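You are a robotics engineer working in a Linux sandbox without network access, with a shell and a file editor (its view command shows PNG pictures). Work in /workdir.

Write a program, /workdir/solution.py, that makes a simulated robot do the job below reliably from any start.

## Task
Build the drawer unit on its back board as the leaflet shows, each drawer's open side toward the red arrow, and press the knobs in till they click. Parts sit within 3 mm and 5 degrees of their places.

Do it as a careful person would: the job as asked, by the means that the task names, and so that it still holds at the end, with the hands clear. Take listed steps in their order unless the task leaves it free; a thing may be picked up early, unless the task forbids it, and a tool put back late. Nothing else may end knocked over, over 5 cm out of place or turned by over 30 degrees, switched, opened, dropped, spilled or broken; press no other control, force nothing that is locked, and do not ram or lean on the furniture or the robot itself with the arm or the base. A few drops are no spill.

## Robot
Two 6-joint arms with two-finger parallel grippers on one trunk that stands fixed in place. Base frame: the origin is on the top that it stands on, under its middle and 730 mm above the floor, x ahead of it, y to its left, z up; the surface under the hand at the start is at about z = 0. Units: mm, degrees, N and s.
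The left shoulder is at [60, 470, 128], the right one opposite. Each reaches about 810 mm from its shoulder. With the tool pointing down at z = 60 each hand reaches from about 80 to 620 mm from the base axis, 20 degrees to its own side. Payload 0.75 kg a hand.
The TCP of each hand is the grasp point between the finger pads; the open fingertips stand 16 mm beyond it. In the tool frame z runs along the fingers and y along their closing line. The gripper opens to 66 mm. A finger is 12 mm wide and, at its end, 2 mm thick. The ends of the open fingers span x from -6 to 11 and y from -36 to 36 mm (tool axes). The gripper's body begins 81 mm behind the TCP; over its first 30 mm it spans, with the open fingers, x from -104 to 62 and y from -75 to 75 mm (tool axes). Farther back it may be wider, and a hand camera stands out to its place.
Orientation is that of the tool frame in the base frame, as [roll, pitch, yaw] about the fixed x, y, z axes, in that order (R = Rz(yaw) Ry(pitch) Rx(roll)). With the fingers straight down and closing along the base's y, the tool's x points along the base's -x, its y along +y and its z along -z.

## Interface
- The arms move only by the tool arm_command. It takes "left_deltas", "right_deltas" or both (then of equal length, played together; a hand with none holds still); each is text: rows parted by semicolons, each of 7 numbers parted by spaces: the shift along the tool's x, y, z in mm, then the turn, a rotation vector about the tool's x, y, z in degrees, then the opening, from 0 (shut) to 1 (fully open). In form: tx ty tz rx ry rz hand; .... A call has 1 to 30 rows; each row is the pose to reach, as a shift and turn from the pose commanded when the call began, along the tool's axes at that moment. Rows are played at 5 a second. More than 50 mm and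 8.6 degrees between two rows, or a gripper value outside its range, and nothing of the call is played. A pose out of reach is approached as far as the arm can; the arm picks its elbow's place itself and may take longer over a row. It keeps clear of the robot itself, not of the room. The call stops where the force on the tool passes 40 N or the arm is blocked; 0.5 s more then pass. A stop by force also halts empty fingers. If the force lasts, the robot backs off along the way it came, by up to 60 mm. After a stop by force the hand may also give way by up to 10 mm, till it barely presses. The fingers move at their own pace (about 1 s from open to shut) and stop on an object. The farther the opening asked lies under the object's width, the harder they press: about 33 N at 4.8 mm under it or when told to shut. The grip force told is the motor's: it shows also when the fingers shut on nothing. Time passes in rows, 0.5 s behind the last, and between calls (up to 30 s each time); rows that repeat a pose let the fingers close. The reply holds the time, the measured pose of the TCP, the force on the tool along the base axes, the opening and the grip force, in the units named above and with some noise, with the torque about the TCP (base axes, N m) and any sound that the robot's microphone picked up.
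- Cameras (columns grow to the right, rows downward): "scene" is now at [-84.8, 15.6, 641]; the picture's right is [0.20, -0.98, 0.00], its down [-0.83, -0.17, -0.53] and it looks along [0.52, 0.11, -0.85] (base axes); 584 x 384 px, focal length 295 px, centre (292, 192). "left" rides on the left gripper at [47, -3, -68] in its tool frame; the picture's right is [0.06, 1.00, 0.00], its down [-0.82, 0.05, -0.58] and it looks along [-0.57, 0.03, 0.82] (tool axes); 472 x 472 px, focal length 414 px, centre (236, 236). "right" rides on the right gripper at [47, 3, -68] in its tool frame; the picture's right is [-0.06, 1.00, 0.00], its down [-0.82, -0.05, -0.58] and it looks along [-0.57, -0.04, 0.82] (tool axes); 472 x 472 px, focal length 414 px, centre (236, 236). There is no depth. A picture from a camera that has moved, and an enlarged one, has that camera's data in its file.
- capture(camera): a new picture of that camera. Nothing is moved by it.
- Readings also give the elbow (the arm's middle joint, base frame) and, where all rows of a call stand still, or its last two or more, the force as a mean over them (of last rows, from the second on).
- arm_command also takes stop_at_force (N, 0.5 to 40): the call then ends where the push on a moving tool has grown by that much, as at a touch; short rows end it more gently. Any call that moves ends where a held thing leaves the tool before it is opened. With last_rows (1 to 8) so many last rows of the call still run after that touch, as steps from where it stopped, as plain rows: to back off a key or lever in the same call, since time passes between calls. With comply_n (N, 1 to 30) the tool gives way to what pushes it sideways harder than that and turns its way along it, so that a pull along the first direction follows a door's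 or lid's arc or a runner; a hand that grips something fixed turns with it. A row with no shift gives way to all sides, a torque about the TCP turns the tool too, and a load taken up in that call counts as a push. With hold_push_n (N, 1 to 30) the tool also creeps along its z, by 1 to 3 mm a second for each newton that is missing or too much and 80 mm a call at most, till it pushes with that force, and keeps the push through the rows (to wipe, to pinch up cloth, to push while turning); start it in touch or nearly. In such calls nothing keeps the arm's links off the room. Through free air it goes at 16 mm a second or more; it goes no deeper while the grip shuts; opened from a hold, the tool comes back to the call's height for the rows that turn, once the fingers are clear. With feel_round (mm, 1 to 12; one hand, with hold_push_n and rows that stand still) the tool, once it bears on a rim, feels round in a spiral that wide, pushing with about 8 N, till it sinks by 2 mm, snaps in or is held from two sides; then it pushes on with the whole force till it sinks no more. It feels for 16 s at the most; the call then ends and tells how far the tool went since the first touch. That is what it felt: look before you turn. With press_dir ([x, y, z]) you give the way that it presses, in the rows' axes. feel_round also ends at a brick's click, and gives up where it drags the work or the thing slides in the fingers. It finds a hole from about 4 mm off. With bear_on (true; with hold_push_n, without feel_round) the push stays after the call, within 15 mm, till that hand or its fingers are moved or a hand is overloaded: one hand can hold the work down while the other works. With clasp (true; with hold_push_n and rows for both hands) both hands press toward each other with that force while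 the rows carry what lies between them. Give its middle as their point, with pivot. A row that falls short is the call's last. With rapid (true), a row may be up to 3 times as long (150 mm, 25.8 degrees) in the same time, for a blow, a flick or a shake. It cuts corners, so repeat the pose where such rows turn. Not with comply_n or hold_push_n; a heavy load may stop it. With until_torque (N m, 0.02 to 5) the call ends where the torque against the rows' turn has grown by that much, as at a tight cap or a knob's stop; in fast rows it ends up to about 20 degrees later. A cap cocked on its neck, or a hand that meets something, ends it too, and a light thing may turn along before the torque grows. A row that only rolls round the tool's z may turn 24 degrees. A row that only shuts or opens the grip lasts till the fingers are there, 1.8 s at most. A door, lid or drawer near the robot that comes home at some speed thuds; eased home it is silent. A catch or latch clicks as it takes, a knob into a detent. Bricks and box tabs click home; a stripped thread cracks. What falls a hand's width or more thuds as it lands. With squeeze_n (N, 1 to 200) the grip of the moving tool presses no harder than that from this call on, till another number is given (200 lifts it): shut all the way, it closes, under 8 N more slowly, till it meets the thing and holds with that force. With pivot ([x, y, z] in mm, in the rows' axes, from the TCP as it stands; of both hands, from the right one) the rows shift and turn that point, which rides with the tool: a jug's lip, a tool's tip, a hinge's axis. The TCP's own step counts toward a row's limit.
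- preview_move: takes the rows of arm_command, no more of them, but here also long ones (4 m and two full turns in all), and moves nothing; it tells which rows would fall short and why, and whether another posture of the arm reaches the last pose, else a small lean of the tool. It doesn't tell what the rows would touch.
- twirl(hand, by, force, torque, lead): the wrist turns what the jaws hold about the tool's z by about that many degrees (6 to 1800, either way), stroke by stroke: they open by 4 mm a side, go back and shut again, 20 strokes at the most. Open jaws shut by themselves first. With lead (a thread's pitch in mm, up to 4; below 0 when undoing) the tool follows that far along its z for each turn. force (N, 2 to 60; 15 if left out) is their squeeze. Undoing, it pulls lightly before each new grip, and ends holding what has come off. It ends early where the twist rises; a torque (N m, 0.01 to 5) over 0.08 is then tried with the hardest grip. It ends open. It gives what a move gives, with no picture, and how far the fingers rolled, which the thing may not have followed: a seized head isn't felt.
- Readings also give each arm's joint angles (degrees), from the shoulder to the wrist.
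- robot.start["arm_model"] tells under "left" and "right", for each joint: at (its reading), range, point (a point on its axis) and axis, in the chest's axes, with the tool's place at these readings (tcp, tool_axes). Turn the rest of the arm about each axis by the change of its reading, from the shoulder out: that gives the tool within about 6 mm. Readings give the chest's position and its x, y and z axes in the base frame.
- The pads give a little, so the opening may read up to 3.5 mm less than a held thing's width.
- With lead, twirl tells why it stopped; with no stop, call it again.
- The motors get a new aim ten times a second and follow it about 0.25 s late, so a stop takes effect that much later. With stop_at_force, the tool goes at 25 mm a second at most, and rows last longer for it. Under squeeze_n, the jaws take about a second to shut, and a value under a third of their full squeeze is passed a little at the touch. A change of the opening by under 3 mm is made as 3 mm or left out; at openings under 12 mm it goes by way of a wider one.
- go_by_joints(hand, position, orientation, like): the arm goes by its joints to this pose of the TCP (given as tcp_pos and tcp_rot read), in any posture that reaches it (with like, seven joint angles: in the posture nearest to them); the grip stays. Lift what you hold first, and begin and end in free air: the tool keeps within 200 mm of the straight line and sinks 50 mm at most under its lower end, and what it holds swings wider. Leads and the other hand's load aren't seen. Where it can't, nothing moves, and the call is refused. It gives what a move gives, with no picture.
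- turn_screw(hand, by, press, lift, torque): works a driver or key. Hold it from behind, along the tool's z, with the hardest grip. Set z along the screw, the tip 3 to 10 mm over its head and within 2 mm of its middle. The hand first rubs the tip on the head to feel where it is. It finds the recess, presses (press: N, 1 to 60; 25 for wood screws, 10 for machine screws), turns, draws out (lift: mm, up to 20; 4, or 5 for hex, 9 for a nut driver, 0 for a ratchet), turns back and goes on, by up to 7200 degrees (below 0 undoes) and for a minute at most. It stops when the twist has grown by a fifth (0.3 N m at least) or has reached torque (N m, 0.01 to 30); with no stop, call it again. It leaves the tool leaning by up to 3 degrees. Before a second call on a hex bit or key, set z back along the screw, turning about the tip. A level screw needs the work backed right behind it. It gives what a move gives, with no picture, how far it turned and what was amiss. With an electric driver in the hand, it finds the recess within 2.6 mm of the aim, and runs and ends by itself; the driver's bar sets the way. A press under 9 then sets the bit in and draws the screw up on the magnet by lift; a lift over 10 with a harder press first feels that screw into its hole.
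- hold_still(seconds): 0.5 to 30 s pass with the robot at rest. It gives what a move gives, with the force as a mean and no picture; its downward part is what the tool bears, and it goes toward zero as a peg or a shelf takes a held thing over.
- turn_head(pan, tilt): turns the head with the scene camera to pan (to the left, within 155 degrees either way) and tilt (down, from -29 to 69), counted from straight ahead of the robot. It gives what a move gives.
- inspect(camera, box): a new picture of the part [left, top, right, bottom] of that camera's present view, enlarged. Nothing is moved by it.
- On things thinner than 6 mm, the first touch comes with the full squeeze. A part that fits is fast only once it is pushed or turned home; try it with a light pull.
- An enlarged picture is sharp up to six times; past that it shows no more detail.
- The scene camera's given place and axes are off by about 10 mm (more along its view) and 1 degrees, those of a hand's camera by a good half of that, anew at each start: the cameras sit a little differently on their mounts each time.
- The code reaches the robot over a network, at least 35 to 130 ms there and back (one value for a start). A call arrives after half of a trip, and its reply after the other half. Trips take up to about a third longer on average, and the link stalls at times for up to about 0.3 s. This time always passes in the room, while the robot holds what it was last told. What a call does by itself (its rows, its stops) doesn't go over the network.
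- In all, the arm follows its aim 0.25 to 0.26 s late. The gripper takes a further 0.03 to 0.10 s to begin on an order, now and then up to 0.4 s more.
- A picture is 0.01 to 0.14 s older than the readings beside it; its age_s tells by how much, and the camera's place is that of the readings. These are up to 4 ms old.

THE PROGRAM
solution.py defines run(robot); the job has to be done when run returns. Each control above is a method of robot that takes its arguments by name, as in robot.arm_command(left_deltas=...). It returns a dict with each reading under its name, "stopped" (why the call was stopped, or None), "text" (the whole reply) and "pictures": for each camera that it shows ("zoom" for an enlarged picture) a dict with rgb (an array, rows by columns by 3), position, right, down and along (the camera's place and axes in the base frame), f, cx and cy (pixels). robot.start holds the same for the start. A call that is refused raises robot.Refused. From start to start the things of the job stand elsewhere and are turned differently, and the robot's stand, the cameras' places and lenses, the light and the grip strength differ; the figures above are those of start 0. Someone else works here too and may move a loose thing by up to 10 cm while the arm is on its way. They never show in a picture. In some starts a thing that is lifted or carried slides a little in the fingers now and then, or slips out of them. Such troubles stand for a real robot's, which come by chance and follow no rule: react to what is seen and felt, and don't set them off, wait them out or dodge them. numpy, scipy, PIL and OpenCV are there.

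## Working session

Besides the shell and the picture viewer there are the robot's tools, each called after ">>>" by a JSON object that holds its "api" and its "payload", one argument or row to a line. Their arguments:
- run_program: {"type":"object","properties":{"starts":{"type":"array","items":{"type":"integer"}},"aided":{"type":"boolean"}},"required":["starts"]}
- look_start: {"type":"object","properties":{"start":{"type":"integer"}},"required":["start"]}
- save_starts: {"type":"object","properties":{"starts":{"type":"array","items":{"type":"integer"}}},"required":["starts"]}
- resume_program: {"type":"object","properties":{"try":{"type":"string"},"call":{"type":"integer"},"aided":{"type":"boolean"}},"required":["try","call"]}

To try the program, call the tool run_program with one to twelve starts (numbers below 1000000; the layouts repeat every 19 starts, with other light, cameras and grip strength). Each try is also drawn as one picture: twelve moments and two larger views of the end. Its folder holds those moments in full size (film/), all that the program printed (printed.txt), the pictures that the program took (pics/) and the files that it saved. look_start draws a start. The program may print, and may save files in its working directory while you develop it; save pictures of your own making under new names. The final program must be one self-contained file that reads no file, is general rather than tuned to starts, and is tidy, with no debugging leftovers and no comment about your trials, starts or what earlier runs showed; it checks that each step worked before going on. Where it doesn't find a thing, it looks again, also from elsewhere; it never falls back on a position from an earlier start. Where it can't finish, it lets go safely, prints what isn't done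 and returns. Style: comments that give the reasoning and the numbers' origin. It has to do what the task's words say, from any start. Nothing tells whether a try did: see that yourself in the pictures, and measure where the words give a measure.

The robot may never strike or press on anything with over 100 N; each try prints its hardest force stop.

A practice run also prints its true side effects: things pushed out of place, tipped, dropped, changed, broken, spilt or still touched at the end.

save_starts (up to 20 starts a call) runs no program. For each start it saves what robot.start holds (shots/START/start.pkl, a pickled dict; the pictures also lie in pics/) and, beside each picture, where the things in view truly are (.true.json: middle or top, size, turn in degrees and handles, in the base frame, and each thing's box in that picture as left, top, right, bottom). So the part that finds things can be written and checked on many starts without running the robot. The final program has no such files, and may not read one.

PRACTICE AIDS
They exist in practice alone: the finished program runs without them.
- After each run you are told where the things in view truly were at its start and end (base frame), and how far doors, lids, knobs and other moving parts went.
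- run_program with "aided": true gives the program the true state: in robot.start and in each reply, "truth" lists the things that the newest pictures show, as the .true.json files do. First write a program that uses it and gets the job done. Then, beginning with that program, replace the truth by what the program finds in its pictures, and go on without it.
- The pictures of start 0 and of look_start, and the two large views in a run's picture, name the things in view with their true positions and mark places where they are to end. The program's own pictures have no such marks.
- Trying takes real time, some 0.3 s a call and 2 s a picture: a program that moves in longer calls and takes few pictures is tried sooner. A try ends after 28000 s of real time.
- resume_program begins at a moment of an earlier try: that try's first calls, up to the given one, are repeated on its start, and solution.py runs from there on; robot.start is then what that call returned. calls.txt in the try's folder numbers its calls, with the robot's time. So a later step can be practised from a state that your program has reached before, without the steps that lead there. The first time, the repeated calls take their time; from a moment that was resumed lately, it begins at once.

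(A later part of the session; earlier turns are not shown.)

```bash
cd /workdir && cat src/e_rig.py src/f_find.py
```

```text
# ---------------------------------------------------------------- the robot as a whole
class Trouble(Exception):
    """A step did not work."""


def clearance(points, things, enough=30.0):
    """The least distance from the points to the things' boxes; below 0 where they are inside."""
    for thing in things:
        local, boxes = apply(inv(thing.T), points), np.array(thing.shape.boxes)
        local = local[((local > boxes[:, 0].min(0) - enough) & (local < boxes[:, 1].max(0) + enough)).all(1)]
        if len(local):
            outside = np.maximum(boxes[:, :1] - local, local - boxes[:, 1:])
            enough = min(enough, (np.linalg.norm(np.maximum(outside, 0), axis=2) + np.minimum(outside.max(2), 0)).min())
    return enough


@lru_cache(maxsize=None)
def slides(step):
    """Ways in which a thing can move between the pads: along the tool's x and z, and round its y."""
    return np.array([shift(x * step, 0, z * step) @ turn(y=angle)
                     for x in range(-8, 9) for z in range(-6, 13) for angle in range(-27, 28, 3)])


class Rig:
    """Both arms and the cameras, and the things on the table that they have to keep clear of."""

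    def __init__(self, robot):
        self.robot = robot
        self.left, self.right = self.arms = [Arm(side, robot.start) for side in ("left", "right")]
        self.scene = View(robot.start["pictures"]["scene"])
        self.things = [Thing("pole", POLE, np.eye(4))]
        self.calibration = np.zeros(27)

    def other(self, arm):
        return self.right if arm is self.left else self.left

    def besides(self, *things):
        return [each for each in self.things if each not in things]

    # ---- moving
    def send(self, arm, aims, **options):
        """Plays joint commands; gives all that the robot told."""
        told = ""
        for part in np.array_split(aims, (len(aims) + 29) // 30):
            try:
                reply = self.robot.arm_command(**{arm.side + "_deltas": arm.rows(part)}, **options)
            except self.robot.Refused as refusal:
                reply = dict(self.robot.hold_still(seconds=0.5), stopped=str(refusal))
            cut = reply["stopped"] or ("out of reach" in reply["text"] and "a row was out of reach")
            for each in self.arms:
                each.read(reply, lost=each is arm and bool(cut))
            if cut:
                raise Trouble("the %s arm stopped: %s" % (arm.side, cut))
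            told += reply["text"]
        return told

    def move(self, arm, *goals, pace=1.0, settle=True):
        """Moves the tool along straight lines."""
        path = arm.path(goals, pace=pace)
        if path is None:
            raise Trouble("the %s hand can't reach a pose" % arm.side)
        self.send(arm, arm.aims(path, settle))

    def press(self, arm, steps):
        path = arm.pressing_path(steps)
        if path is None:
            raise Trouble("the %s hand can't reach a pose" % arm.side)
        return self.send(arm, arm.aims(path, settle=False))

    def room(self, arm, q, opening, held=None):
        """How far the arm at some readings, with what it holds, stays from the table, the things and the other hand."""
        hand, forearm, _ = arm.body(q, opening)
        points = [apply(hand.T, hand.shape.cloud()), apply(forearm.T, LINK.cloud(18))]
        if held:
            points.append(apply(hand.T @ held.T, held.shape.cloud()))
        points, other = np.concatenate(points), self.other(arm)
        return min(clearance(points, self.things + other.body(other.q, other.opening)[:1]),
                   points[:, 2].min() + 5)          # touching the mat does no harm

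    def travel(self, arm, goal, settle=True):
        """Swings the arm to a pose in free air, as high over the things between as it has to."""
        def room(q):
            return self.room(arm, q, max(arm.opening, arm.aim_opening * (not arm.held)), arm.held)

        arm.trim = arm.base
        q = arm.reach(goal)
        if q is not None:
            ends = room(arm.q) - 2, room(q) - 2
            for margin, hump in ((m, h) for m in (25, 10) for h in (0, 3, 6, 10, 15, 22, 30)):
                path = arm.swing(q, hump)
                path = [arm.q] + [each for a, b in zip([arm.q] + path, path) for each in ((a + b) / 2, b)]
                # The margin asked for grows by 3 mm a half row from what there is at either end.
                if all(room(each) > min(margin, ends[0] + 3 * k - 6, ends[1] + 3 * (len(path) - k) - 9)
                       for k, each in enumerate(path)):
                    self.send(arm, arm.aims(path[2::2], settle))
                    return
        raise Trouble("the %s arm has no free way" % arm.side)

    def park(self, arm):
        """Takes the arm out of the other's way and out of the scene camera's sight of the work."""
        spot = shift(*arm.shoulder + [240, 0, 132])
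        if np.linalg.norm(arm.tool[:3, 3] - spot[:3, 3]) > 50:
            self.travel(arm, spot @ DOWN)

    def grip(self, arm, opening, rows=6, **options):
        arm.aim_opening = opening
        self.send(arm, [arm.q + arm.sag(arm.q)] * rows, **options)

    # ---- looking
    def hand_view(self, arm):
        view = View(self.robot.capture(camera=arm.side)["pictures"][arm.side])
        if not arm.looked:          # the pictures of the start were taken on the move
            arm.mount = arm.given_mount = inv(arm.reading) @ view.given
            arm.looked = True
        # The picture tells the camera's pose by the readings at that moment, more finely than a move's reply.
        slopes, miss = arm.toward(arm.q, view.given @ inv(arm.given_mount))
        arm.q = arm.q + np.linalg.solve(slopes.T @ slopes + 1e-4 * np.eye(6), slopes.T @ miss)
        view.T = arm.tool @ arm.mount
        return view

    def scene_view(self, points, margin=3):
        """An enlarged scene picture that holds the points."""
        pixels = self.scene.project(points)
        low = np.clip(pixels.min(0) - margin, 0, self.scene.size - 20)
        high = np.clip(pixels.max(0) + margin, low + 20, self.scene.size)
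        reply = self.robot.inspect(camera="scene", box=[int(v) for v in (*low, *high)])
        return View(reply["pictures"]["zoom"], self.scene.T)

    def measure(self, arm, loose=(), scene=True, trials=()):
        """Fits things near the hand, the held thing and the hand's own error to fresh pictures; gives if all were found.

        loose: pairs of a thing and how far it may be off, as a step in its frame.
        trials: other poses to try for the last of them. A held thing is tried as if it had slid between the pads.
        """
        views = [self.hand_view(arm)]
        things, slacks = [thing for thing, _ in loose], [slack for _, slack in loose]
        pad = arm.tool @ shift(*PAD - [0, 0, 6])
        if arm.held:
            size = np.ptp(arm.held.shape.corners(), axis=0).max()
            things.append(arm.load)
            slacks.append((2, 0.5, 2, 0.7, max(1.5, 130 / size), 0.7))      # between the pads a thing slides and swivels
            trials = pad @ slides(min(2.5, size / 26)) @ inv(pad) @ arm.load.T
        if scene:
            views.append(self.scene_view(np.concatenate([t.corners for t in things]), margin=8))
        blinds = [t for t in self.besides(*things) if t.name != "leaflet"
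                  and np.linalg.norm(t.T[:2, 3] - things[0].T[:2, 3]) < 250] + arm.blinds
        # The calibration leaves about 1 mm and a quarter degree.
        spread = np.r_[1.2, 1.2, 1.2, 0.25, 0.25, 0.25, np.ravel(slacks)]

        def attempt(last, reaches):
            starts = [Thing(t.name, t.shape, T) for t, T in zip(things, [t.T for t in things[:-1]] + [last])]

            @lru_cache(maxsize=1)
            def poses(*x):
                steps = np.zeros(len(spread))
                steps[spread > 0] = x
                error, *steps = [from_step(step) for step in steps.reshape(-1, 6)]
                found = [t.T @ step for t, step in zip(starts, steps)]
                if arm.held:
                    found[-1] = pad @ error @ steps[-1] @ inv(pad) @ last
                return [pad @ error @ inv(pad) @ views[0].T, self.scene.T] + found

            fit = Fit([(view, t.shape, lambda x, i=i, k=k: (poses(*x)[i], poses(*x)[2 + k]),
                        blinds + [o for o in starts if o is not t])
                       for k, t in enumerate(starts) for i, view in enumerate(views)], spread[spread > 0], reaches)
            note('  measure', [t.name for t in things], fit.hits, fit.expected, fit.x)
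            hits, expected = (counts.reshape(len(things), -1).sum(1) for counts in (fit.hits, fit.expected))
            return hits / np.maximum(expected, 20), poses(*fit.x)

        results = [attempt(things[-1].T, (10, 8, 6, 4, 2.5, 1.5))]
        if results[0][0][-1] < 0.75 and len(trials):
            results += [attempt(T, (8, 6, 4, 2.5, 1.5)) for T in likeliest(views, things[-1], trials, blinds + things[:-1])]
        shares, (camera, _, *found) = max(results, key=lambda result: result[0][-1])
        if shares.min() < 0.55:
            return False
        arm.trim = camera @ inv(views[0].T) @ arm.trim
        for thing, T in zip(things, found):
            thing.T = T
        if arm.held:
            arm.held.T = inv(arm.tool) @ found[-1]
        return True

    # ---- calibrating
    def looking_at(self, arm, point, turned, height):
        """The upright tool pose at a height from which the hand's camera sees a point just above the fingers."""
        x, y, _ = point - arm.shoulder
        tool = turn(z=np.degrees(np.arctan2(y, x)) + turned) @ DOWN
        camera = tool @ arm.given_mount
        sight = camera[:3, :3] @ unit([0, -0.12, 1])
        return shift(*(point + sight * (height + camera[2, 3] - point[2]) / sight[2] - camera[:3, 3])) @ tool

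    def fit_fingers(self, arm, view):
        """Where the camera sits on the hand, from the fingers in its picture."""
        fingers = finger_shape(arm.opening)
        points, along = visible_edges(view, arm.given_mount, fingers, np.eye(4))
        trials = np.array([shift(x, y) for x in range(-18, 19) for y in range(-18, 19)])
        found = []
        for ahead in range(-30, 31, 2):
            relatives = shift(z=ahead) @ trials @ inv(arm.given_mount)
            scores = edge_scores(view, relatives, points[::3], along[::3], 2.0)
            found.append((scores.max(), inv(relatives[scores.argmax()])))
        fits = [(Fit([(view, fingers, lambda x: (mount @ from_step(x), np.eye(4)), ())], [5, 5, 5, 0.8, 0.8, 0.8]), mount)
                for _, mount in sorted(found, key=lambda f: -f[0])[:5]]
        fit, mount = max(fits, key=lambda f: f[0].share)
        note('  fingers', fit.share, to_step(inv(arm.given_mount) @ mount @ from_step(fit.x)))
        if fit.share > 0.8:
            arm.finger_fits.append((mount @ from_step(fit.x), fit.covariance))

    def sight(self, arm):
        """Takes a hand picture of the things and calibrates with it; gives whether they were found."""
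        view = self.hand_view(arm)
        if len(arm.finger_fits) < 2:
            self.fit_fingers(arm, view)
            self.calibrate()
            view.T = arm.tool @ arm.mount
        things = [t for t in self.things if t.name not in ("pole", "leaflet")
                  and view.shows(view.project(apply(t.T, t.shape.samples[::9, :3]))).mean() > 0.1]
        # Uncalibrated, the camera may point 6 degrees off and stand 30 mm off, which makes 130 pixels.
        for start in aim_view(view, things, arm.blinds, 130 if len(arm.sightings) < 2 else 60) if things else ():
            camera = lru_cache(maxsize=1)(lambda *x: start @ from_step(x))
            links = [(view, t.shape, lambda x, t=t: (camera(*x), t.T), [o for o in things if o is not t] + arm.blinds)
                     for t in things]
            fit = Fit(links, [15, 15, 15, 4, 4, 4], (20, 16, 13, 10, 7, 4, 2.5, 1.5))
            note('  sight', arm.side, fit.share, fit.hits.sum(), to_step(inv(camera(*fit.x)) @ view.T))
            if fit.share > 0.65 and fit.hits.sum() > 200:
                arm.sightings.append((arm.q, camera(*fit.x), fit.covariance))
                self.calibrate()
                return True
        return False

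    def calibrate(self):
        """The robot's place, the joints' offsets and the cameras' mounts that explain all sightings best."""
        slack = np.diag([0.5, 0.5, 0.5, 0.1, 0.1, 0.1]) ** 2        # what play in the joints leaves unexplained
        # By the interface: 10 mm and a degree for the scene camera, 2 to 6 degrees at a hand, half the first for a mount.
        spread = np.r_[12, 12, 1, [2, 0.8, 1, 2, 1.5, 3, 6, 6, 10, 0.6, 0.6, 0.6] * 2]

        def whitened(seen, reckoned, covariance):
            return np.linalg.solve(np.linalg.cholesky(covariance), to_step(inv(seen) @ reckoned))

        def misses(x):
            self.calibration, parts = x, [x / spread]
            for arm, own in zip(self.arms, x[3:].reshape(2, 12)):
                arm.base = arm.trim = flat(*x[:3])
                arm.offsets, arm.mount = own[:6], arm.given_mount @ from_step(own[6:])
                parts += [whitened(mount, arm.mount, covariance + slack / 9) for mount, covariance in arm.finger_fits]
                parts += [whitened(camera, arm.tool_at(q) @ arm.mount, covariance + slack) for q, camera, covariance in arm.sightings]
            return np.concatenate(parts)

        x = least_squares(misses, self.calibration, max_nfev=6).x
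        r = misses(least_squares(misses, x, loss="cauchy", f_scale=3, max_nfev=8).x)
        note('  calibration', self.calibration[:3], self.left.offsets, self.right.offsets, abs(r[27:]).max(initial=0))
        self.things[0].T = self.left.base


# ---------------------------------------------------------------- finding things in a picture
def best_of(view, shape, poses, others=()):
    """The share and pose of the best fit among some poses."""
    return max([settle(view, shape, T, others) for T in poses], key=lambda fit: fit[0], default=(0.0, None))


def inside(point, thing, margin=0.0):
    """Whether a point lies over a thing's footprint."""
    corners, local = thing.shape.corners(), apply(inv(thing.T), point)
    return ((local > corners.min(0) - margin) & (local < corners.max(0) + margin))[:2].all()


def find_drawers(view, middle, reach, others, closer):
    """Drawers that stand on their backs; closer(points) gives a better view. The hole tells a front's way round."""
    drawers = []
    for T in search(view, DRAWER_FRONT, shift(*middle), reach, np.arange(0, 360, 12), 4, count=16):
        share, T = best_of(view, DRAWER_FRONT, [T, T @ turn(z=180)])
        if share > 0.65 and not any(inside(T[:3, 3], thing) for thing in others + drawers):
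            drawers.append(Thing("drawer", DRAWER, T))
            drawers[-1].view = closer(apply(T, DRAWER.corners()))
            share, drawers[-1].T = best_of(drawers[-1].view, DRAWER_FRONT, [T, T @ turn(z=180)])
            note('  front', share, T[:2, 3])
            if share < 0.7:
                drawers.pop()
    for drawer in drawers:
        ratio = shade(drawer.view, drawer, others + [each for each in drawers if each is not drawer])
        note('  shade', float(ratio))
        drawer.colour = "dark" if ratio < 0.62 else "pale" if ratio > 0.74 else None
    return drawers


def shade(view, drawer, others):
    """How bright a front's rim is beside the pale wall under it. Glare can whiten the front's face, but not its rim."""
    ratios, eye = [], view.T[:3, 3]
    # Of the open side only the walls' edges show, so it serves only where no other side does.
    for yaw, depth, along in ((90, 28.5, 19), (-90, 28.5, 19), (180, 23.5, 23), (0, 23.5, 26)):
        side = drawer.T @ turn(z=yaw)
        if unit(eye - apply(side, [0, 0, 82])) @ side[:3, 1] > 0.12 and (yaw or not ratios):
            rim, wall = (apply(side, [[x, y, z] for x in np.linspace(-along, along, 7 if yaw else 2)])
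                         for y, z in ((depth + 2.1, 81), (depth + 0.1, 45)))
            free = ~hidden(wall, eye, others)
            ratios += list((view.colours(view.project(rim)).sum(1) / view.colours(view.project(wall)).sum(1))[free])
    return np.median(ratios) if ratios else np.nan


def brass(rgb):
    """Brass is a far deeper yellow than any of the woods."""
    red, green, blue = np.moveaxis(rgb + 1.0, -1, 0)
    return (blue < 0.42 * red) & (green > 0.55 * red) & (green < 1.05 * red) & (red > 35)


def find_knobs(view, others, blinds):
    """Knobs that lie on the table or stand in their strip."""
    found, pixel = [], np.linalg.norm(view.on_level(view.size / 2, 0) - view.T[:3, 3]) / view.f
    mask = brass(cv2.GaussianBlur(view.rgb, (0, 0), 1.0))
    for middle, area, _ in blobs(mask, 50 / pixel ** 2):
        reach = [np.sqrt(area) * pixel * 0.6 + 4] * 2
        for rest, yaws, height in ((LYING, np.arange(0, 360, 15), 9), (STANDING, [0], 30)):
            spot = view.on_level(middle, height) * [1, 1, 0]
            under = [thing.shape for thing in others if inside(spot, thing, 0 if rest is LYING else -5)]
            if under == ([] if rest is LYING else [STRIP]):
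                frame = Shape().add(KNOB, rest)
                for T in search(view, frame, shift(*spot), reach, yaws, 1.5, count=4, apart=4):
                    share, T = settle(view, frame, T, others + blinds, (4, 2.5, 1.5))
                    found.append((share, T @ rest))
    knobs = []
    for share, T in sorted(found, key=lambda f: -f[0]):
        head = apply(T, [0, 0, 20])
        if share > 0.5 and all(np.linalg.norm(apply(knob.T, [0, 0, 20]) - head) > 16 for knob in knobs):
            knobs.append(Thing("knob", KNOB, T))
            knobs[-1].share = share
    return knobs
```

```bash
cd /workdir && cat src/g_kinds.py src/h_survey.py src/i_plan.py
```

```text
# ---------------------------------------------------------------- how each kind of part is held and put in
Grip = namedtuple("Grip", "cost T width opening")       # T: the tool in the part's frame


def grips(point, depth, width, gap, tilts, flips=(0, 180), cost=0.0):
    """Grips across a part's y, the fingertips `depth` beyond a point and open by `gap` on each side.

    Leaning the hand lengthens the arm's reach, but takes room: each degree off the first tilt has a cost.
    """
    return [Grip(cost + 0.4 * abs(tilt - tilts[0]),
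                 shift(*point) @ turn(y=tilt) @ turn(z=flip) @ DOWN @ shift(*[0, 0, depth] - PAD),
                 width, min(width + 2 * gap, FULL_OPENING)) for tilt in tilts for flip in flips]


TILTS = (0, 10, -10, 20, -20, 30, -30, 40, -40)


def board_grips(thickness, top, offsets):
    return [grip for x in offsets
            for grip in grips((x, 0, top - 28), 0, thickness, 7, TILTS, cost=0.3 * (abs(x) - abs(offsets[0])))]


# A knob that is held at 45 degrees to its axis can be taken lying and put in standing; the hand's camera is then on
# the side of the head, since the other side of the hand is too bulky to go near the table. The grips across it serve
# only to fetch a knob from a tight spot: by the head, by the peg, or end to end.
KNOB_GRIPS = grips((0, 0, 20), 4.5, 18, 6, (45, 40, 50, 30, 15), (0,))
for gap, cost in ((6, 0), (3, 4)):
    KNOB_GRIPS += grips((0, 0, 20), 5, 18, gap, (90, 75, 105), cost=cost) + grips((0, 0, 2), 5, 8, gap, (90,), cost=cost + 8) \
        + grips((0, 0, 13), 5, KNOB_TOP, gap, (90,), (90, -90), cost + 6)


class Kind:
    """A kind of part that goes straight down into a slot, cell or hole with half a millimetre of play.

    The arm is good to about 1 mm only. So the part is leant until one lower corner leads, that corner is dipped
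    well inside the opening and drawn against its walls, and the part is righted about it while the walls guide it.
    An entry is a list of phases, with a fresh look after each, and a phase is a list of rows. A row is: that corner's
    shift along and across the part (from its place, outward) and its height over the rim; the roll and pitch; how far
    the other end trails across; the push along, across and up in N; where the push acts (1 at the corner, -1 at the
    other end); and the rows of time that the step takes.

    rim, stops: the heights over its seat at which the part enters, and to which it is lowered in turn.
    """

    def __init__(self, name, shape, half, rim, entry, stops, grips, sides=(1, -1), rest=np.eye(4)):
        self.name, self.shape, self.half, self.rim, self.entry, self.stops = name, shape, half, rim, entry, stops
        self.corners = [np.array([i * half[0], j * half[1], 0]) for i in (1, -1) for j in sides]
        self.grips = sorted(grips, key=lambda grip: grip.cost)
        self.rest = rest                # how it is set down on the table

    def step(self, target, corner, along, across, up, roll=0, pitch=0, trail=0, push=(0, 0, 0), where=0, rows=1):
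        """The part's pose for an entry row, with the push, its point and the rows."""
        i, j = np.sign(corner[:2])
        T = target @ shift(*(corner + [i * along, j * across, self.rim + up])) \
            @ turn(z=i * j * np.degrees(trail / (2 * self.half[0]))) @ turn(y=i * pitch) @ turn(x=-j * roll) @ shift(*-corner)
        return T, target[:3, :3] @ (np.array(push) * [i, j, 1]), apply(T, corner * [where, 1, 1]), rows

    def level(self, height, push=(0, 0, -1), rows=1):
        """The row that holds the part straight over its seat."""
        return 0, 0, height - self.rim, 0, 0, 0, push, 0, rows

    def alike(self, T):
        """The poses that look the same as T. A lying knob may be gripped aslant, to keep one finger off a wall."""
        if self.shape is not KNOB:
            return [T]
        if lean(T) < 45:
            return [T @ turn(z=spin) for spin in range(0, 360, 30)]
        upward = T @ turn(z=np.degrees(np.arctan2(T[2, 1], T[2, 0])))
        return [upward @ turn(z=spin) for spin in (0, 20, -20)]


# Rolled by 12 degrees, a 12 mm board wedges 3.6 mm deep in its groove, with both lower edges under the rim.
GROOVE_ENTRY = [[(-5, -4.5, 5, 12, 4, 0, (0, 0, 0), 1, 3),
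                 (-5, -4, -1.5, 12, 4, 0, (0, 0, -1), 1, 3),
                 (-4, 0, -3, 10, 4, 0, (0, 1.2, -2), 1, 3),
                 (-3, 0, -4, 0, 4, 0, (0, 1.2, -2), 1, 5),
                 (0, 0, -4, 0, 3.5, 0, (1, 1.2, -2), 1, 3),
                 (0, 0, -5, 0, 0, 0, (1, 0.8, -2), 1, 5),
                 (0, 0, -8, 0, 0, 0, (0.3, 0, -3), 0, 3),
                 (0, 0, -8, 0, 0, 0, (0, 0, -3), 0, 2)]]


def notch_entry(half, roll, pitch, out, push):
    """Into two notches, one end after the other; between them the leading end goes `out` and presses by `push`.

    The first touch swivels a long board between the pads, so it is looked at again before the other end goes down.
    """
    aside = 0.75 * half + 0.3
    return [[(-1.8, -aside, 5, roll, pitch, 0, (0, 0, 0), 1, 3),
             (-1.8, -aside, -1.5, roll, pitch, 0, (0, 0, -0.7), 1, 3),
             (-1.8, 0, -2.7, roll, pitch, 0, (0, 1, -1), 1, 4)],
            [(out, 0, -2.7, roll, pitch * 0.6, aside * 0.7, (push, 0.7, -0.7), 1, 3),
             (out, 0, -2.7, roll, 0.3, aside * 0.7, (push, 0.7, -1), 0.3, 3),
             (out, 0, -2.7, roll, -0.2, 0, (push, 1.3, -1.5), -0.3, 3),
             (out, 0, -4, 0, 0, 0, (push, 1, -1.5), 0, 6),
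             (0, 0, -7, 0, 0, 0, (0, 0, -1), 0, 3)]]


CELL_ENTRY = [[(-2.5, -2.5, 5, 7, 6, 0, (0, 0, 0), 1, 3),
               (-2.5, -2.5, -3, 7, 6, 0, (0, 0, -0.5), 1, 3),
               (0, 0, -5, 7, 6, 0, (0.8, 0.8, -1), 1, 4),
               (0, 0, -6, 0, 0, 0, (0.7, 0.7, -1.5), 1, 5),
               (0.5, 0.5, -9, 0, 0, 0, (0, 0, -1), 0, 3)]]

# A hole is countersunk, so a peg finds it by itself from 2 mm off; it is drawn round a small circle to find it from more.
HOLE_ENTRY = [[(0, 0, 3, 0, 0, 0, (0, 0, 0), 0, 3), (0, 0, -2, 0, 0, 0, (0, 0, -1), 0, 3)]
              + [(0, 0, -3, 0, 0, 0, (x, y, -1.5), 0, 1) for x, y in ((1, 0), (0, 1), (-1, 0), (0, -1), (1, 0))]
              + [(0, 0, -5, 0, 0, 0, (0, 0, -3), 0, 4)]]

# A side board leans outward at a touch, so what goes between the two is shifted by a third of a notch's depth;
# the cross boards stand fast. These lead with their inner edge, since a push outward would tip a side board.
SIDES = Kind("side board", SIDE_BOARD, (71, 6), GROOVE_DEPTH, GROOVE_ENTRY, [0], board_grips(12, 83, (0, 20, -20, 40, -40)))
CROSSES = Kind("cross board", CROSS_BOARD, (96.5, 6), 83, notch_entry(6, 12, 3, 1.2, 0), [40, 0],
               board_grips(12, 83, (0, 20, -20)), sides=(1,))
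LONGS = Kind("long divider", LONG_DIVIDER, (96.5, 3), WALL_TOP, notch_entry(3, 15, 3, 1.2, 0), [40, 0], board_grips(6, 75, (0,)))
SHORTS = Kind("short divider", SHORT_DIVIDER, (54.5, 3), WALL_TOP, notch_entry(3, 15, 5, 0, 1), [28, 0],
              board_grips(6, 75, (26, -26)))
# A drawer is let go while the fingers are still clear of its neighbours' fronts, and slides down by itself.
DRAWERS = Kind("drawer", DRAWER, (28.5, 23.5), WALL_TOP, CELL_ENTRY, [22],
               grips((0, 0, FRONT_TOP - 14), 0, 51, 7.5, TILTS) + grips((0, 0, FRONT_TOP - 10), 0, 51, 4, TILTS, cost=8))
KNOBS = Kind("knob", KNOB, (3, 3), PEG, HOLE_ENTRY, [], KNOB_GRIPS, sides=(1,), rest=LYING)

# The leaflet's steps 2 to 7. Each place comes with all the ways round in which a part may take it.
Step = namedtuple("Step", "kind places colour", defaults=[None])
CELLS = [("dark" if (column + row) % 2 == 0 else "pale", shift(64 * (column - 1), 27 - 54 * row))
         for row in (0, 1) for column in (0, 1, 2)]
STEPS = [Step(SIDES, [flat(s * SIDE_X, 0, 90 * s, -GROOVE_DEPTH)]) for s in (1, -1)] \
    + [Step(CROSSES, [flat(0, s * CROSS_Y, 90 + 90 * s, -GROOVE_DEPTH)]) for s in (1, -1)] \
    + [Step(LONGS, [flat(0, 0, yaw) for yaw in (0, 180)])] \
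    + [Step(SHORTS, [flat(s * DIVIDER_X, 0, yaw) for yaw in (90, -90)]) for s in (1, -1)] \
    + [Step(DRAWERS, [cell], colour) for colour, cell in CELLS] \
    + [Step(KNOBS, KNOBS.alike(cell @ shift(0, HOLE_Y, FRONT_TOP - PEG))) for _, cell in CELLS]


# ---------------------------------------------------------------- knowing what is where
def region(x, y, z):
    return np.array([[i, j, k] for i in x for j in y for k in z], float)


class Bench(Rig):
    """Finds the things on the table, and finds them again when they have been moved."""

    def __init__(self, robot):
        super().__init__(robot)
        self.unit, self.done = None, []

    def named(self, name):
        return [thing for thing in self.things if thing.name == name]

    def left_over(self, kind, colour=None):
        """How many parts of a kind are still to go in."""
        return sum(step.kind is kind and colour in (None, step.colour) for step in STEPS[len(self.done):])

    def prepare(self):
        self.robot.turn_head(pan=0, tilt=58)
        for arm in self.arms[::-1]:
            self.park(arm)
        self.scene = View(self.robot.capture(camera="scene")["pictures"]["scene"])
        self.find_back_board()
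        self.find_fixtures()
        self.find_drawers()
        strip = self.named("strip")[0].T[:3, 3]
        drawers = np.mean([each.T[:3, 3] for each in self.named("drawer")] + [strip] * 3, axis=0)
        self.learn(self.right, [drawers + [0, 0, 30], strip + [0, -60, 0]])
        self.learn(self.left, [apply(self.unit.T, [0, 12, 0]), self.named("cross board")[0].T[:3, 3] + [40, 0, 50]])

    def find_back_board(self):
        """Finds the back board, and by its known size the scene camera's true height and lean."""
        for T in search(self.scene, BACK_BOARD, flat(290, 50, 0, BACK_THICK), (240, 380), np.arange(0, 360, 6), 7, count=3):
            view = self.scene_view(apply(T, BACK_BOARD.corners()), margin=12)
            T = settle(view, BACK_BOARD, T, reaches=(16, 12, 8, 5))[1]
            fit = Fit([(view, BACK_BOARD, lambda x: (view.T @ from_step(x), T), ())], [10, 10, 20, 1.5, 1.5, 1.5],
                      (10, 7, 4, 2.5, 1.5))
            note('back board', fit.share, T[:2, 3], heading(T), fit.x)
            if fit.share > 0.75:
                self.scene.T = view.T @ from_step(fit.x)
                self.unit = Thing("unit", BACK_BOARD, T)
                self.things.append(self.unit)
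                return
        raise Trouble("the back board isn't to be seen")

    def find_fixtures(self):
        for name, shape, T, reach in (("rack", RACK, shift(330, 330), (150, 270)),
                                      ("leaflet", LEAFLET, shift(520, 50) @ LEAFLET_LEAN, (90, 280)),
                                      ("tray", TRAY, shift(330, -420), (120, 220)),
                                      ("strip", STRIP, shift(330, -250), (120, 220))):
            poses = search(self.scene, shape, T, reach, np.arange(-9, 9.1, 1.5), 4, count=3, apart=15)
            share, T = best_of(self.scene, shape, poses)
            if share > 0.5 and name != "leaflet":
                share, T = settle(self.scene_view(apply(T, shape.corners()), margin=6), shape, T)
            note(name, share, T[:2, 3], heading(T))
            if share > 0.5 and name == "rack":
                self.things += [Thing(*board, T @ place) for board, place in zip(RACK_ORDER, RACK_PLACES)]
            elif share > 0.5:
                self.things.append(Thing(name, shape, T))

    def look_from(self, arm, point, turned, height):
        """Brings a hand's camera over a point; gives whether there is room and reach for that."""
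        tool = self.looking_at(arm, point, turned, height)
        q = arm.reach(tool)
        if q is None or arm.stretch(tool) > FULL_STRETCH - 10 or self.room(arm, q, FULL_OPENING) < 25:
            return False
        self.park(self.other(arm))
        arm.aim_opening = FULL_OPENING
        self.travel(arm, tool)
        return True

    def learn(self, arm, points):
        """Calibrates an arm: it looks at the first point from three sides, and once at each further one."""
        for point, wanted in zip(points, range(3, 9)):
            for turned in (0, 60, -60, 30, -30, 90, -90):
                if len(arm.sightings) < wanted and self.look_from(arm, point, turned, 200):
                    self.sight(arm)
        if len(arm.sightings) < 2:
            raise Trouble("the %s hand's camera doesn't find the things" % arm.side)

    def find_again(self, thing):
        """Looks for a thing where it was, and up to 12 cm round there; gives whether it was found."""
        others = self.besides(thing)
        share, T = settle(self.scene_view(thing.corners, margin=8), thing.shape, thing.T, others, (10, 7, 4, 2.5, 1.5))
        if share < 0.7:
            view = self.scene_view(thing.corners, margin=60)
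            found = best_of(view, thing.shape, search(view, thing.shape, thing.T, (120, 120), np.arange(-60, 61, 4), 4, 3, 12))[1]
            if found is not None:
                view = self.scene_view(apply(found, thing.shape.corners()), margin=8)
                share, T = max((share, T), settle(view, thing.shape, found, others, (8, 5, 3, 1.5)), key=lambda fit: fit[0])
        note('again', thing.name, share, to_step(inv(thing.T) @ T))
        if share > 0.55:
            thing.T = T
        return share > 0.55

    def find_drawers(self):
        self.things = self.besides(*self.named("drawer"))
        view = self.scene_view(region((-20, 570), (-250, 250), (0, 90)))
        self.things += find_drawers(view, (280, -20), (320, 380), list(self.things), self.scene_view)
        # Where one colour is complete, those whose colour isn't clear have the other.
        for colour, rest in (("dark", "pale"), ("pale", "dark")):
            if sum(each.colour == colour for each in self.named("drawer")) == self.left_over(DRAWERS, colour):
                for each in self.named("drawer"):
                    each.colour = each.colour or rest
        note('drawers', [(d.T[:2, 3].round(), round(heading(d.T)), d.colour) for d in self.named("drawer")])

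    def find_knobs(self):
        """The scene camera shows where there is brass; a hand's camera, from near by, how each knob lies."""
        self.things = self.besides(*self.named("knob"))
        for arm in self.arms:
            self.park(arm)
        strip, points = self.named("strip")[0].T, []
        for corners in (apply(strip, region((-150, 190), (-120, 30), (0, 30))), region((40, 560), (-350, 400), (0, 30))):
            view = self.scene_view(corners)
            least = 60 * (view.f / 750) ** 2        # a quarter of a knob's head
            points += [view.on_level(middle, 15) for middle, _, _ in blobs(brass(cv2.GaussianBlur(view.rgb, (0, 0), 0.7)), least)]
        points += list(apply(strip, [[x, -35, 15] for x in (-110, 0, 110)]))
        note('brass', np.round(points)[:, :2].tolist())
        looked = []
        for point in points:
            if len(self.named("knob")) >= self.left_over(KNOBS):
                break
            if any(inside(point, each, 3) for each in self.things if each.name in ("tray", "unit", "knob")) \
                    or any(np.linalg.norm(point - each) < 25 for each in looked):
                continue
            looked.append(point)
            arm = min(self.arms, key=lambda arm: np.linalg.norm(point - arm.shoulder))
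            if any(self.look_from(arm, point, turned, height) for height in (90, 170) for turned in (0, 90, -90)):
                for knob in find_knobs(self.hand_view(arm), self.besides(*self.named("knob")), arm.blinds):
                    if all(np.linalg.norm(apply(knob.T, [0, 0, 20]) - apply(each.T, [0, 0, 20])) > 15 for each in self.named("knob")):
                        note('  knob', knob.T[:3, 3], knob.T[:3, 2], knob.share)
                        self.things.append(knob)

    def survey(self):
        """Looks at all that may have been moved."""
        for arm in self.arms:
            self.park(arm)
        if not self.find_again(self.unit):
            raise Trouble("the unit isn't to be seen")
        for thing in list(self.things):
            if thing.name.endswith(("board", "divider")) and not self.find_again(thing):
                self.things.remove(thing)
        if self.left_over(DRAWERS):
            self.find_drawers()
        self.things = self.besides(*self.named("knob"))


# ---------------------------------------------------------------- choosing the arm, the grip and the way
Way = namedtuple("Way", "cost arm thing T grip spot", defaults=[None] * 5)      # T: the thing's pose that the grip is for


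def cheapest(ways):
    return min(ways, key=lambda way: way[0])


def drawn_back(tool, by=48.0):
    return tool @ shift(z=-by)


class Planner(Bench):
    def effort(self, arm, tools, opening):
        """How awkward the worst of some tool poses is: near full stretch, or near things. Infinite if one is impossible."""
        if max(arm.stretch(tool) for tool in tools) > FULL_STRETCH - 4:
            return np.inf
        worst = 0.0
        for tool in tools:
            q = arm.reach(tool)
            room = -1 if q is None or abs(q[5]) > 160 or abs(q[4]) < 15 else self.room(arm, q, opening)
            if room < 1:
                return np.inf
            worst = max(worst, 0.4 * max(0, arm.stretch(tool) - 540) + 4 * max(0, 5 - room))
        return worst

    def lifted(self, arm, shape, T, grip):
        """The tool pose that holds a thing over T, clear of all on the table; leant toward the arm if its reach needs it."""
        top = max(thing.corners[:, 2].max() for thing in self.things if thing.name not in ("pole", "leaflet"))
        axis = unit(np.cross(UP, arm.shoulder - T[:3, 3]))
        for tilt in range(0, 26, 5):
            leant = pose(T[:3, 3], (turn(*axis * tilt) @ T)[:3, :3])
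            tool = shift(z=max(0.0, top + 26 - apply(leant, shape.corners())[:, 2].min())) @ leant @ grip
            if arm.stretch(tool) < FULL_STRETCH - 20:
                break
        return tool

    def pick_effort(self, arm, kind, T, grip):
        """The effort to take a thing up at T, or to set it down there."""
        effort = self.effort(arm, [T @ grip.T, drawn_back(T @ grip.T)], grip.opening)
        return effort if effort == np.inf else max(effort, self.effort(arm, [self.lifted(arm, kind.shape, T, grip.T)], grip.width))

    def put_ways(self, arm, step, grip):
        """The effort, place and leading corner of each way to put in a part that is held so."""
        kind, ways = step.kind, [(np.inf, None, None)]
        for place in step.places:
            target = self.unit.T @ place
            last = shift(z=(kind.stops or [0])[-1]) @ target @ grip.T
            end = self.effort(arm, [last, drawn_back(last)], grip.width + 8)
            for corner in kind.corners[:1 if kind is KNOBS else 4] if end < np.inf else ():
                first = kind.step(target, corner, *kind.entry[0][0])[0]
                tools = [first @ grip.T, self.lifted(arm, kind.shape, first, grip.T), shift(z=kind.rim) @ target @ grip.T]
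                ways.append((max(end, self.effort(arm, tools, grip.width)), place, corner))
        return sorted(ways, key=lambda way: way[0])

    def best_grip(self, arm, kind, T, onward, limit=np.inf):
        """The cheapest way to take up a part at T, if any costs under the limit; onward(k) is the effort of the rest."""
        best = Way(limit)
        for k, grip in enumerate(kind.grips):
            poses = [each for each in kind.alike(T) if arm.stretch(each @ grip.T) < FULL_STRETCH] if grip.cost < best.cost else []
            cost = grip.cost + onward(k) if poses else np.inf
            for each in poses:
                if cost < best.cost:
                    best = cheapest([best, Way(cost + self.pick_effort(arm, kind, each, grip), arm, None, each, grip)])
        return best

    def spots(self, kind, thing):
        """Ways to set a thing down on a free part of the table, those that both arms reach best first."""
        radius = np.ptp(kind.shape.corners(), axis=0)[0] / 2 + 14
        disc = np.array([[r * np.cos(a), r * np.sin(a), 8] for a in np.arange(12) * np.pi / 6 for r in (radius, radius / 2)])
        spots = [np.array([x, y, 0]) for x in range(110, 480, 35) for y in range(-245, 260, 35)]
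        spots.sort(key=lambda spot: max(np.linalg.norm(spot - arm.shoulder) for arm in self.arms))
        others = self.besides(thing)
        return [flat(*spot[:2], yaw) @ kind.rest for spot in spots if clearance(spot + disc, others) > 15
                for yaw in range(0, 360, 30)]

    def plan(self, step, things):
        """The cheapest way to bring one of the things to a step's place. With a spot, it is first set down there."""
        kind = step.kind

        @lru_cache(maxsize=None)
        def put(arm, k):
            return self.put_ways(arm, step, kind.grips[k])[0][0]

        def straight(T, limit):
            best = Way(limit)
            for arm in self.arms:
                best = cheapest([best, self.best_grip(arm, kind, T, lambda k: put(arm, k), best.cost)])
            return best

        best = Way(np.inf)
        for thing in things:
            best = cheapest([best, straight(thing.T, best.cost)._replace(thing=thing)])
        # Setting a thing down on the way is worth it only where the straight way is very awkward.
        detour = 35
        if kind in (DRAWERS, KNOBS) and best.cost > detour:
            firsts = [self.best_grip(arm, kind, thing.T, lambda k: 0)._replace(thing=thing) for thing in things for arm in self.arms]
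            for first in sorted(firsts, key=lambda way: way.cost):
                for count, spot in enumerate(self.spots(kind, first.thing) if detour + first.cost < best.cost else ()):
                    if best.cost < detour + first.cost + count / 12:        # the longer the search, the less it asks
                        break
                    later = straight(spot, best.cost - detour - first.cost)
                    if later.arm:
                        way = self.best_grip(first.arm, kind, first.thing.T, lambda k: detour + later.cost
                                             + self.pick_effort(first.arm, kind, spot, kind.grips[k]), best.cost)
                        best = cheapest([best, way._replace(thing=first.thing, spot=spot)])
                if best.spot is not None:
                    break
        return best
```

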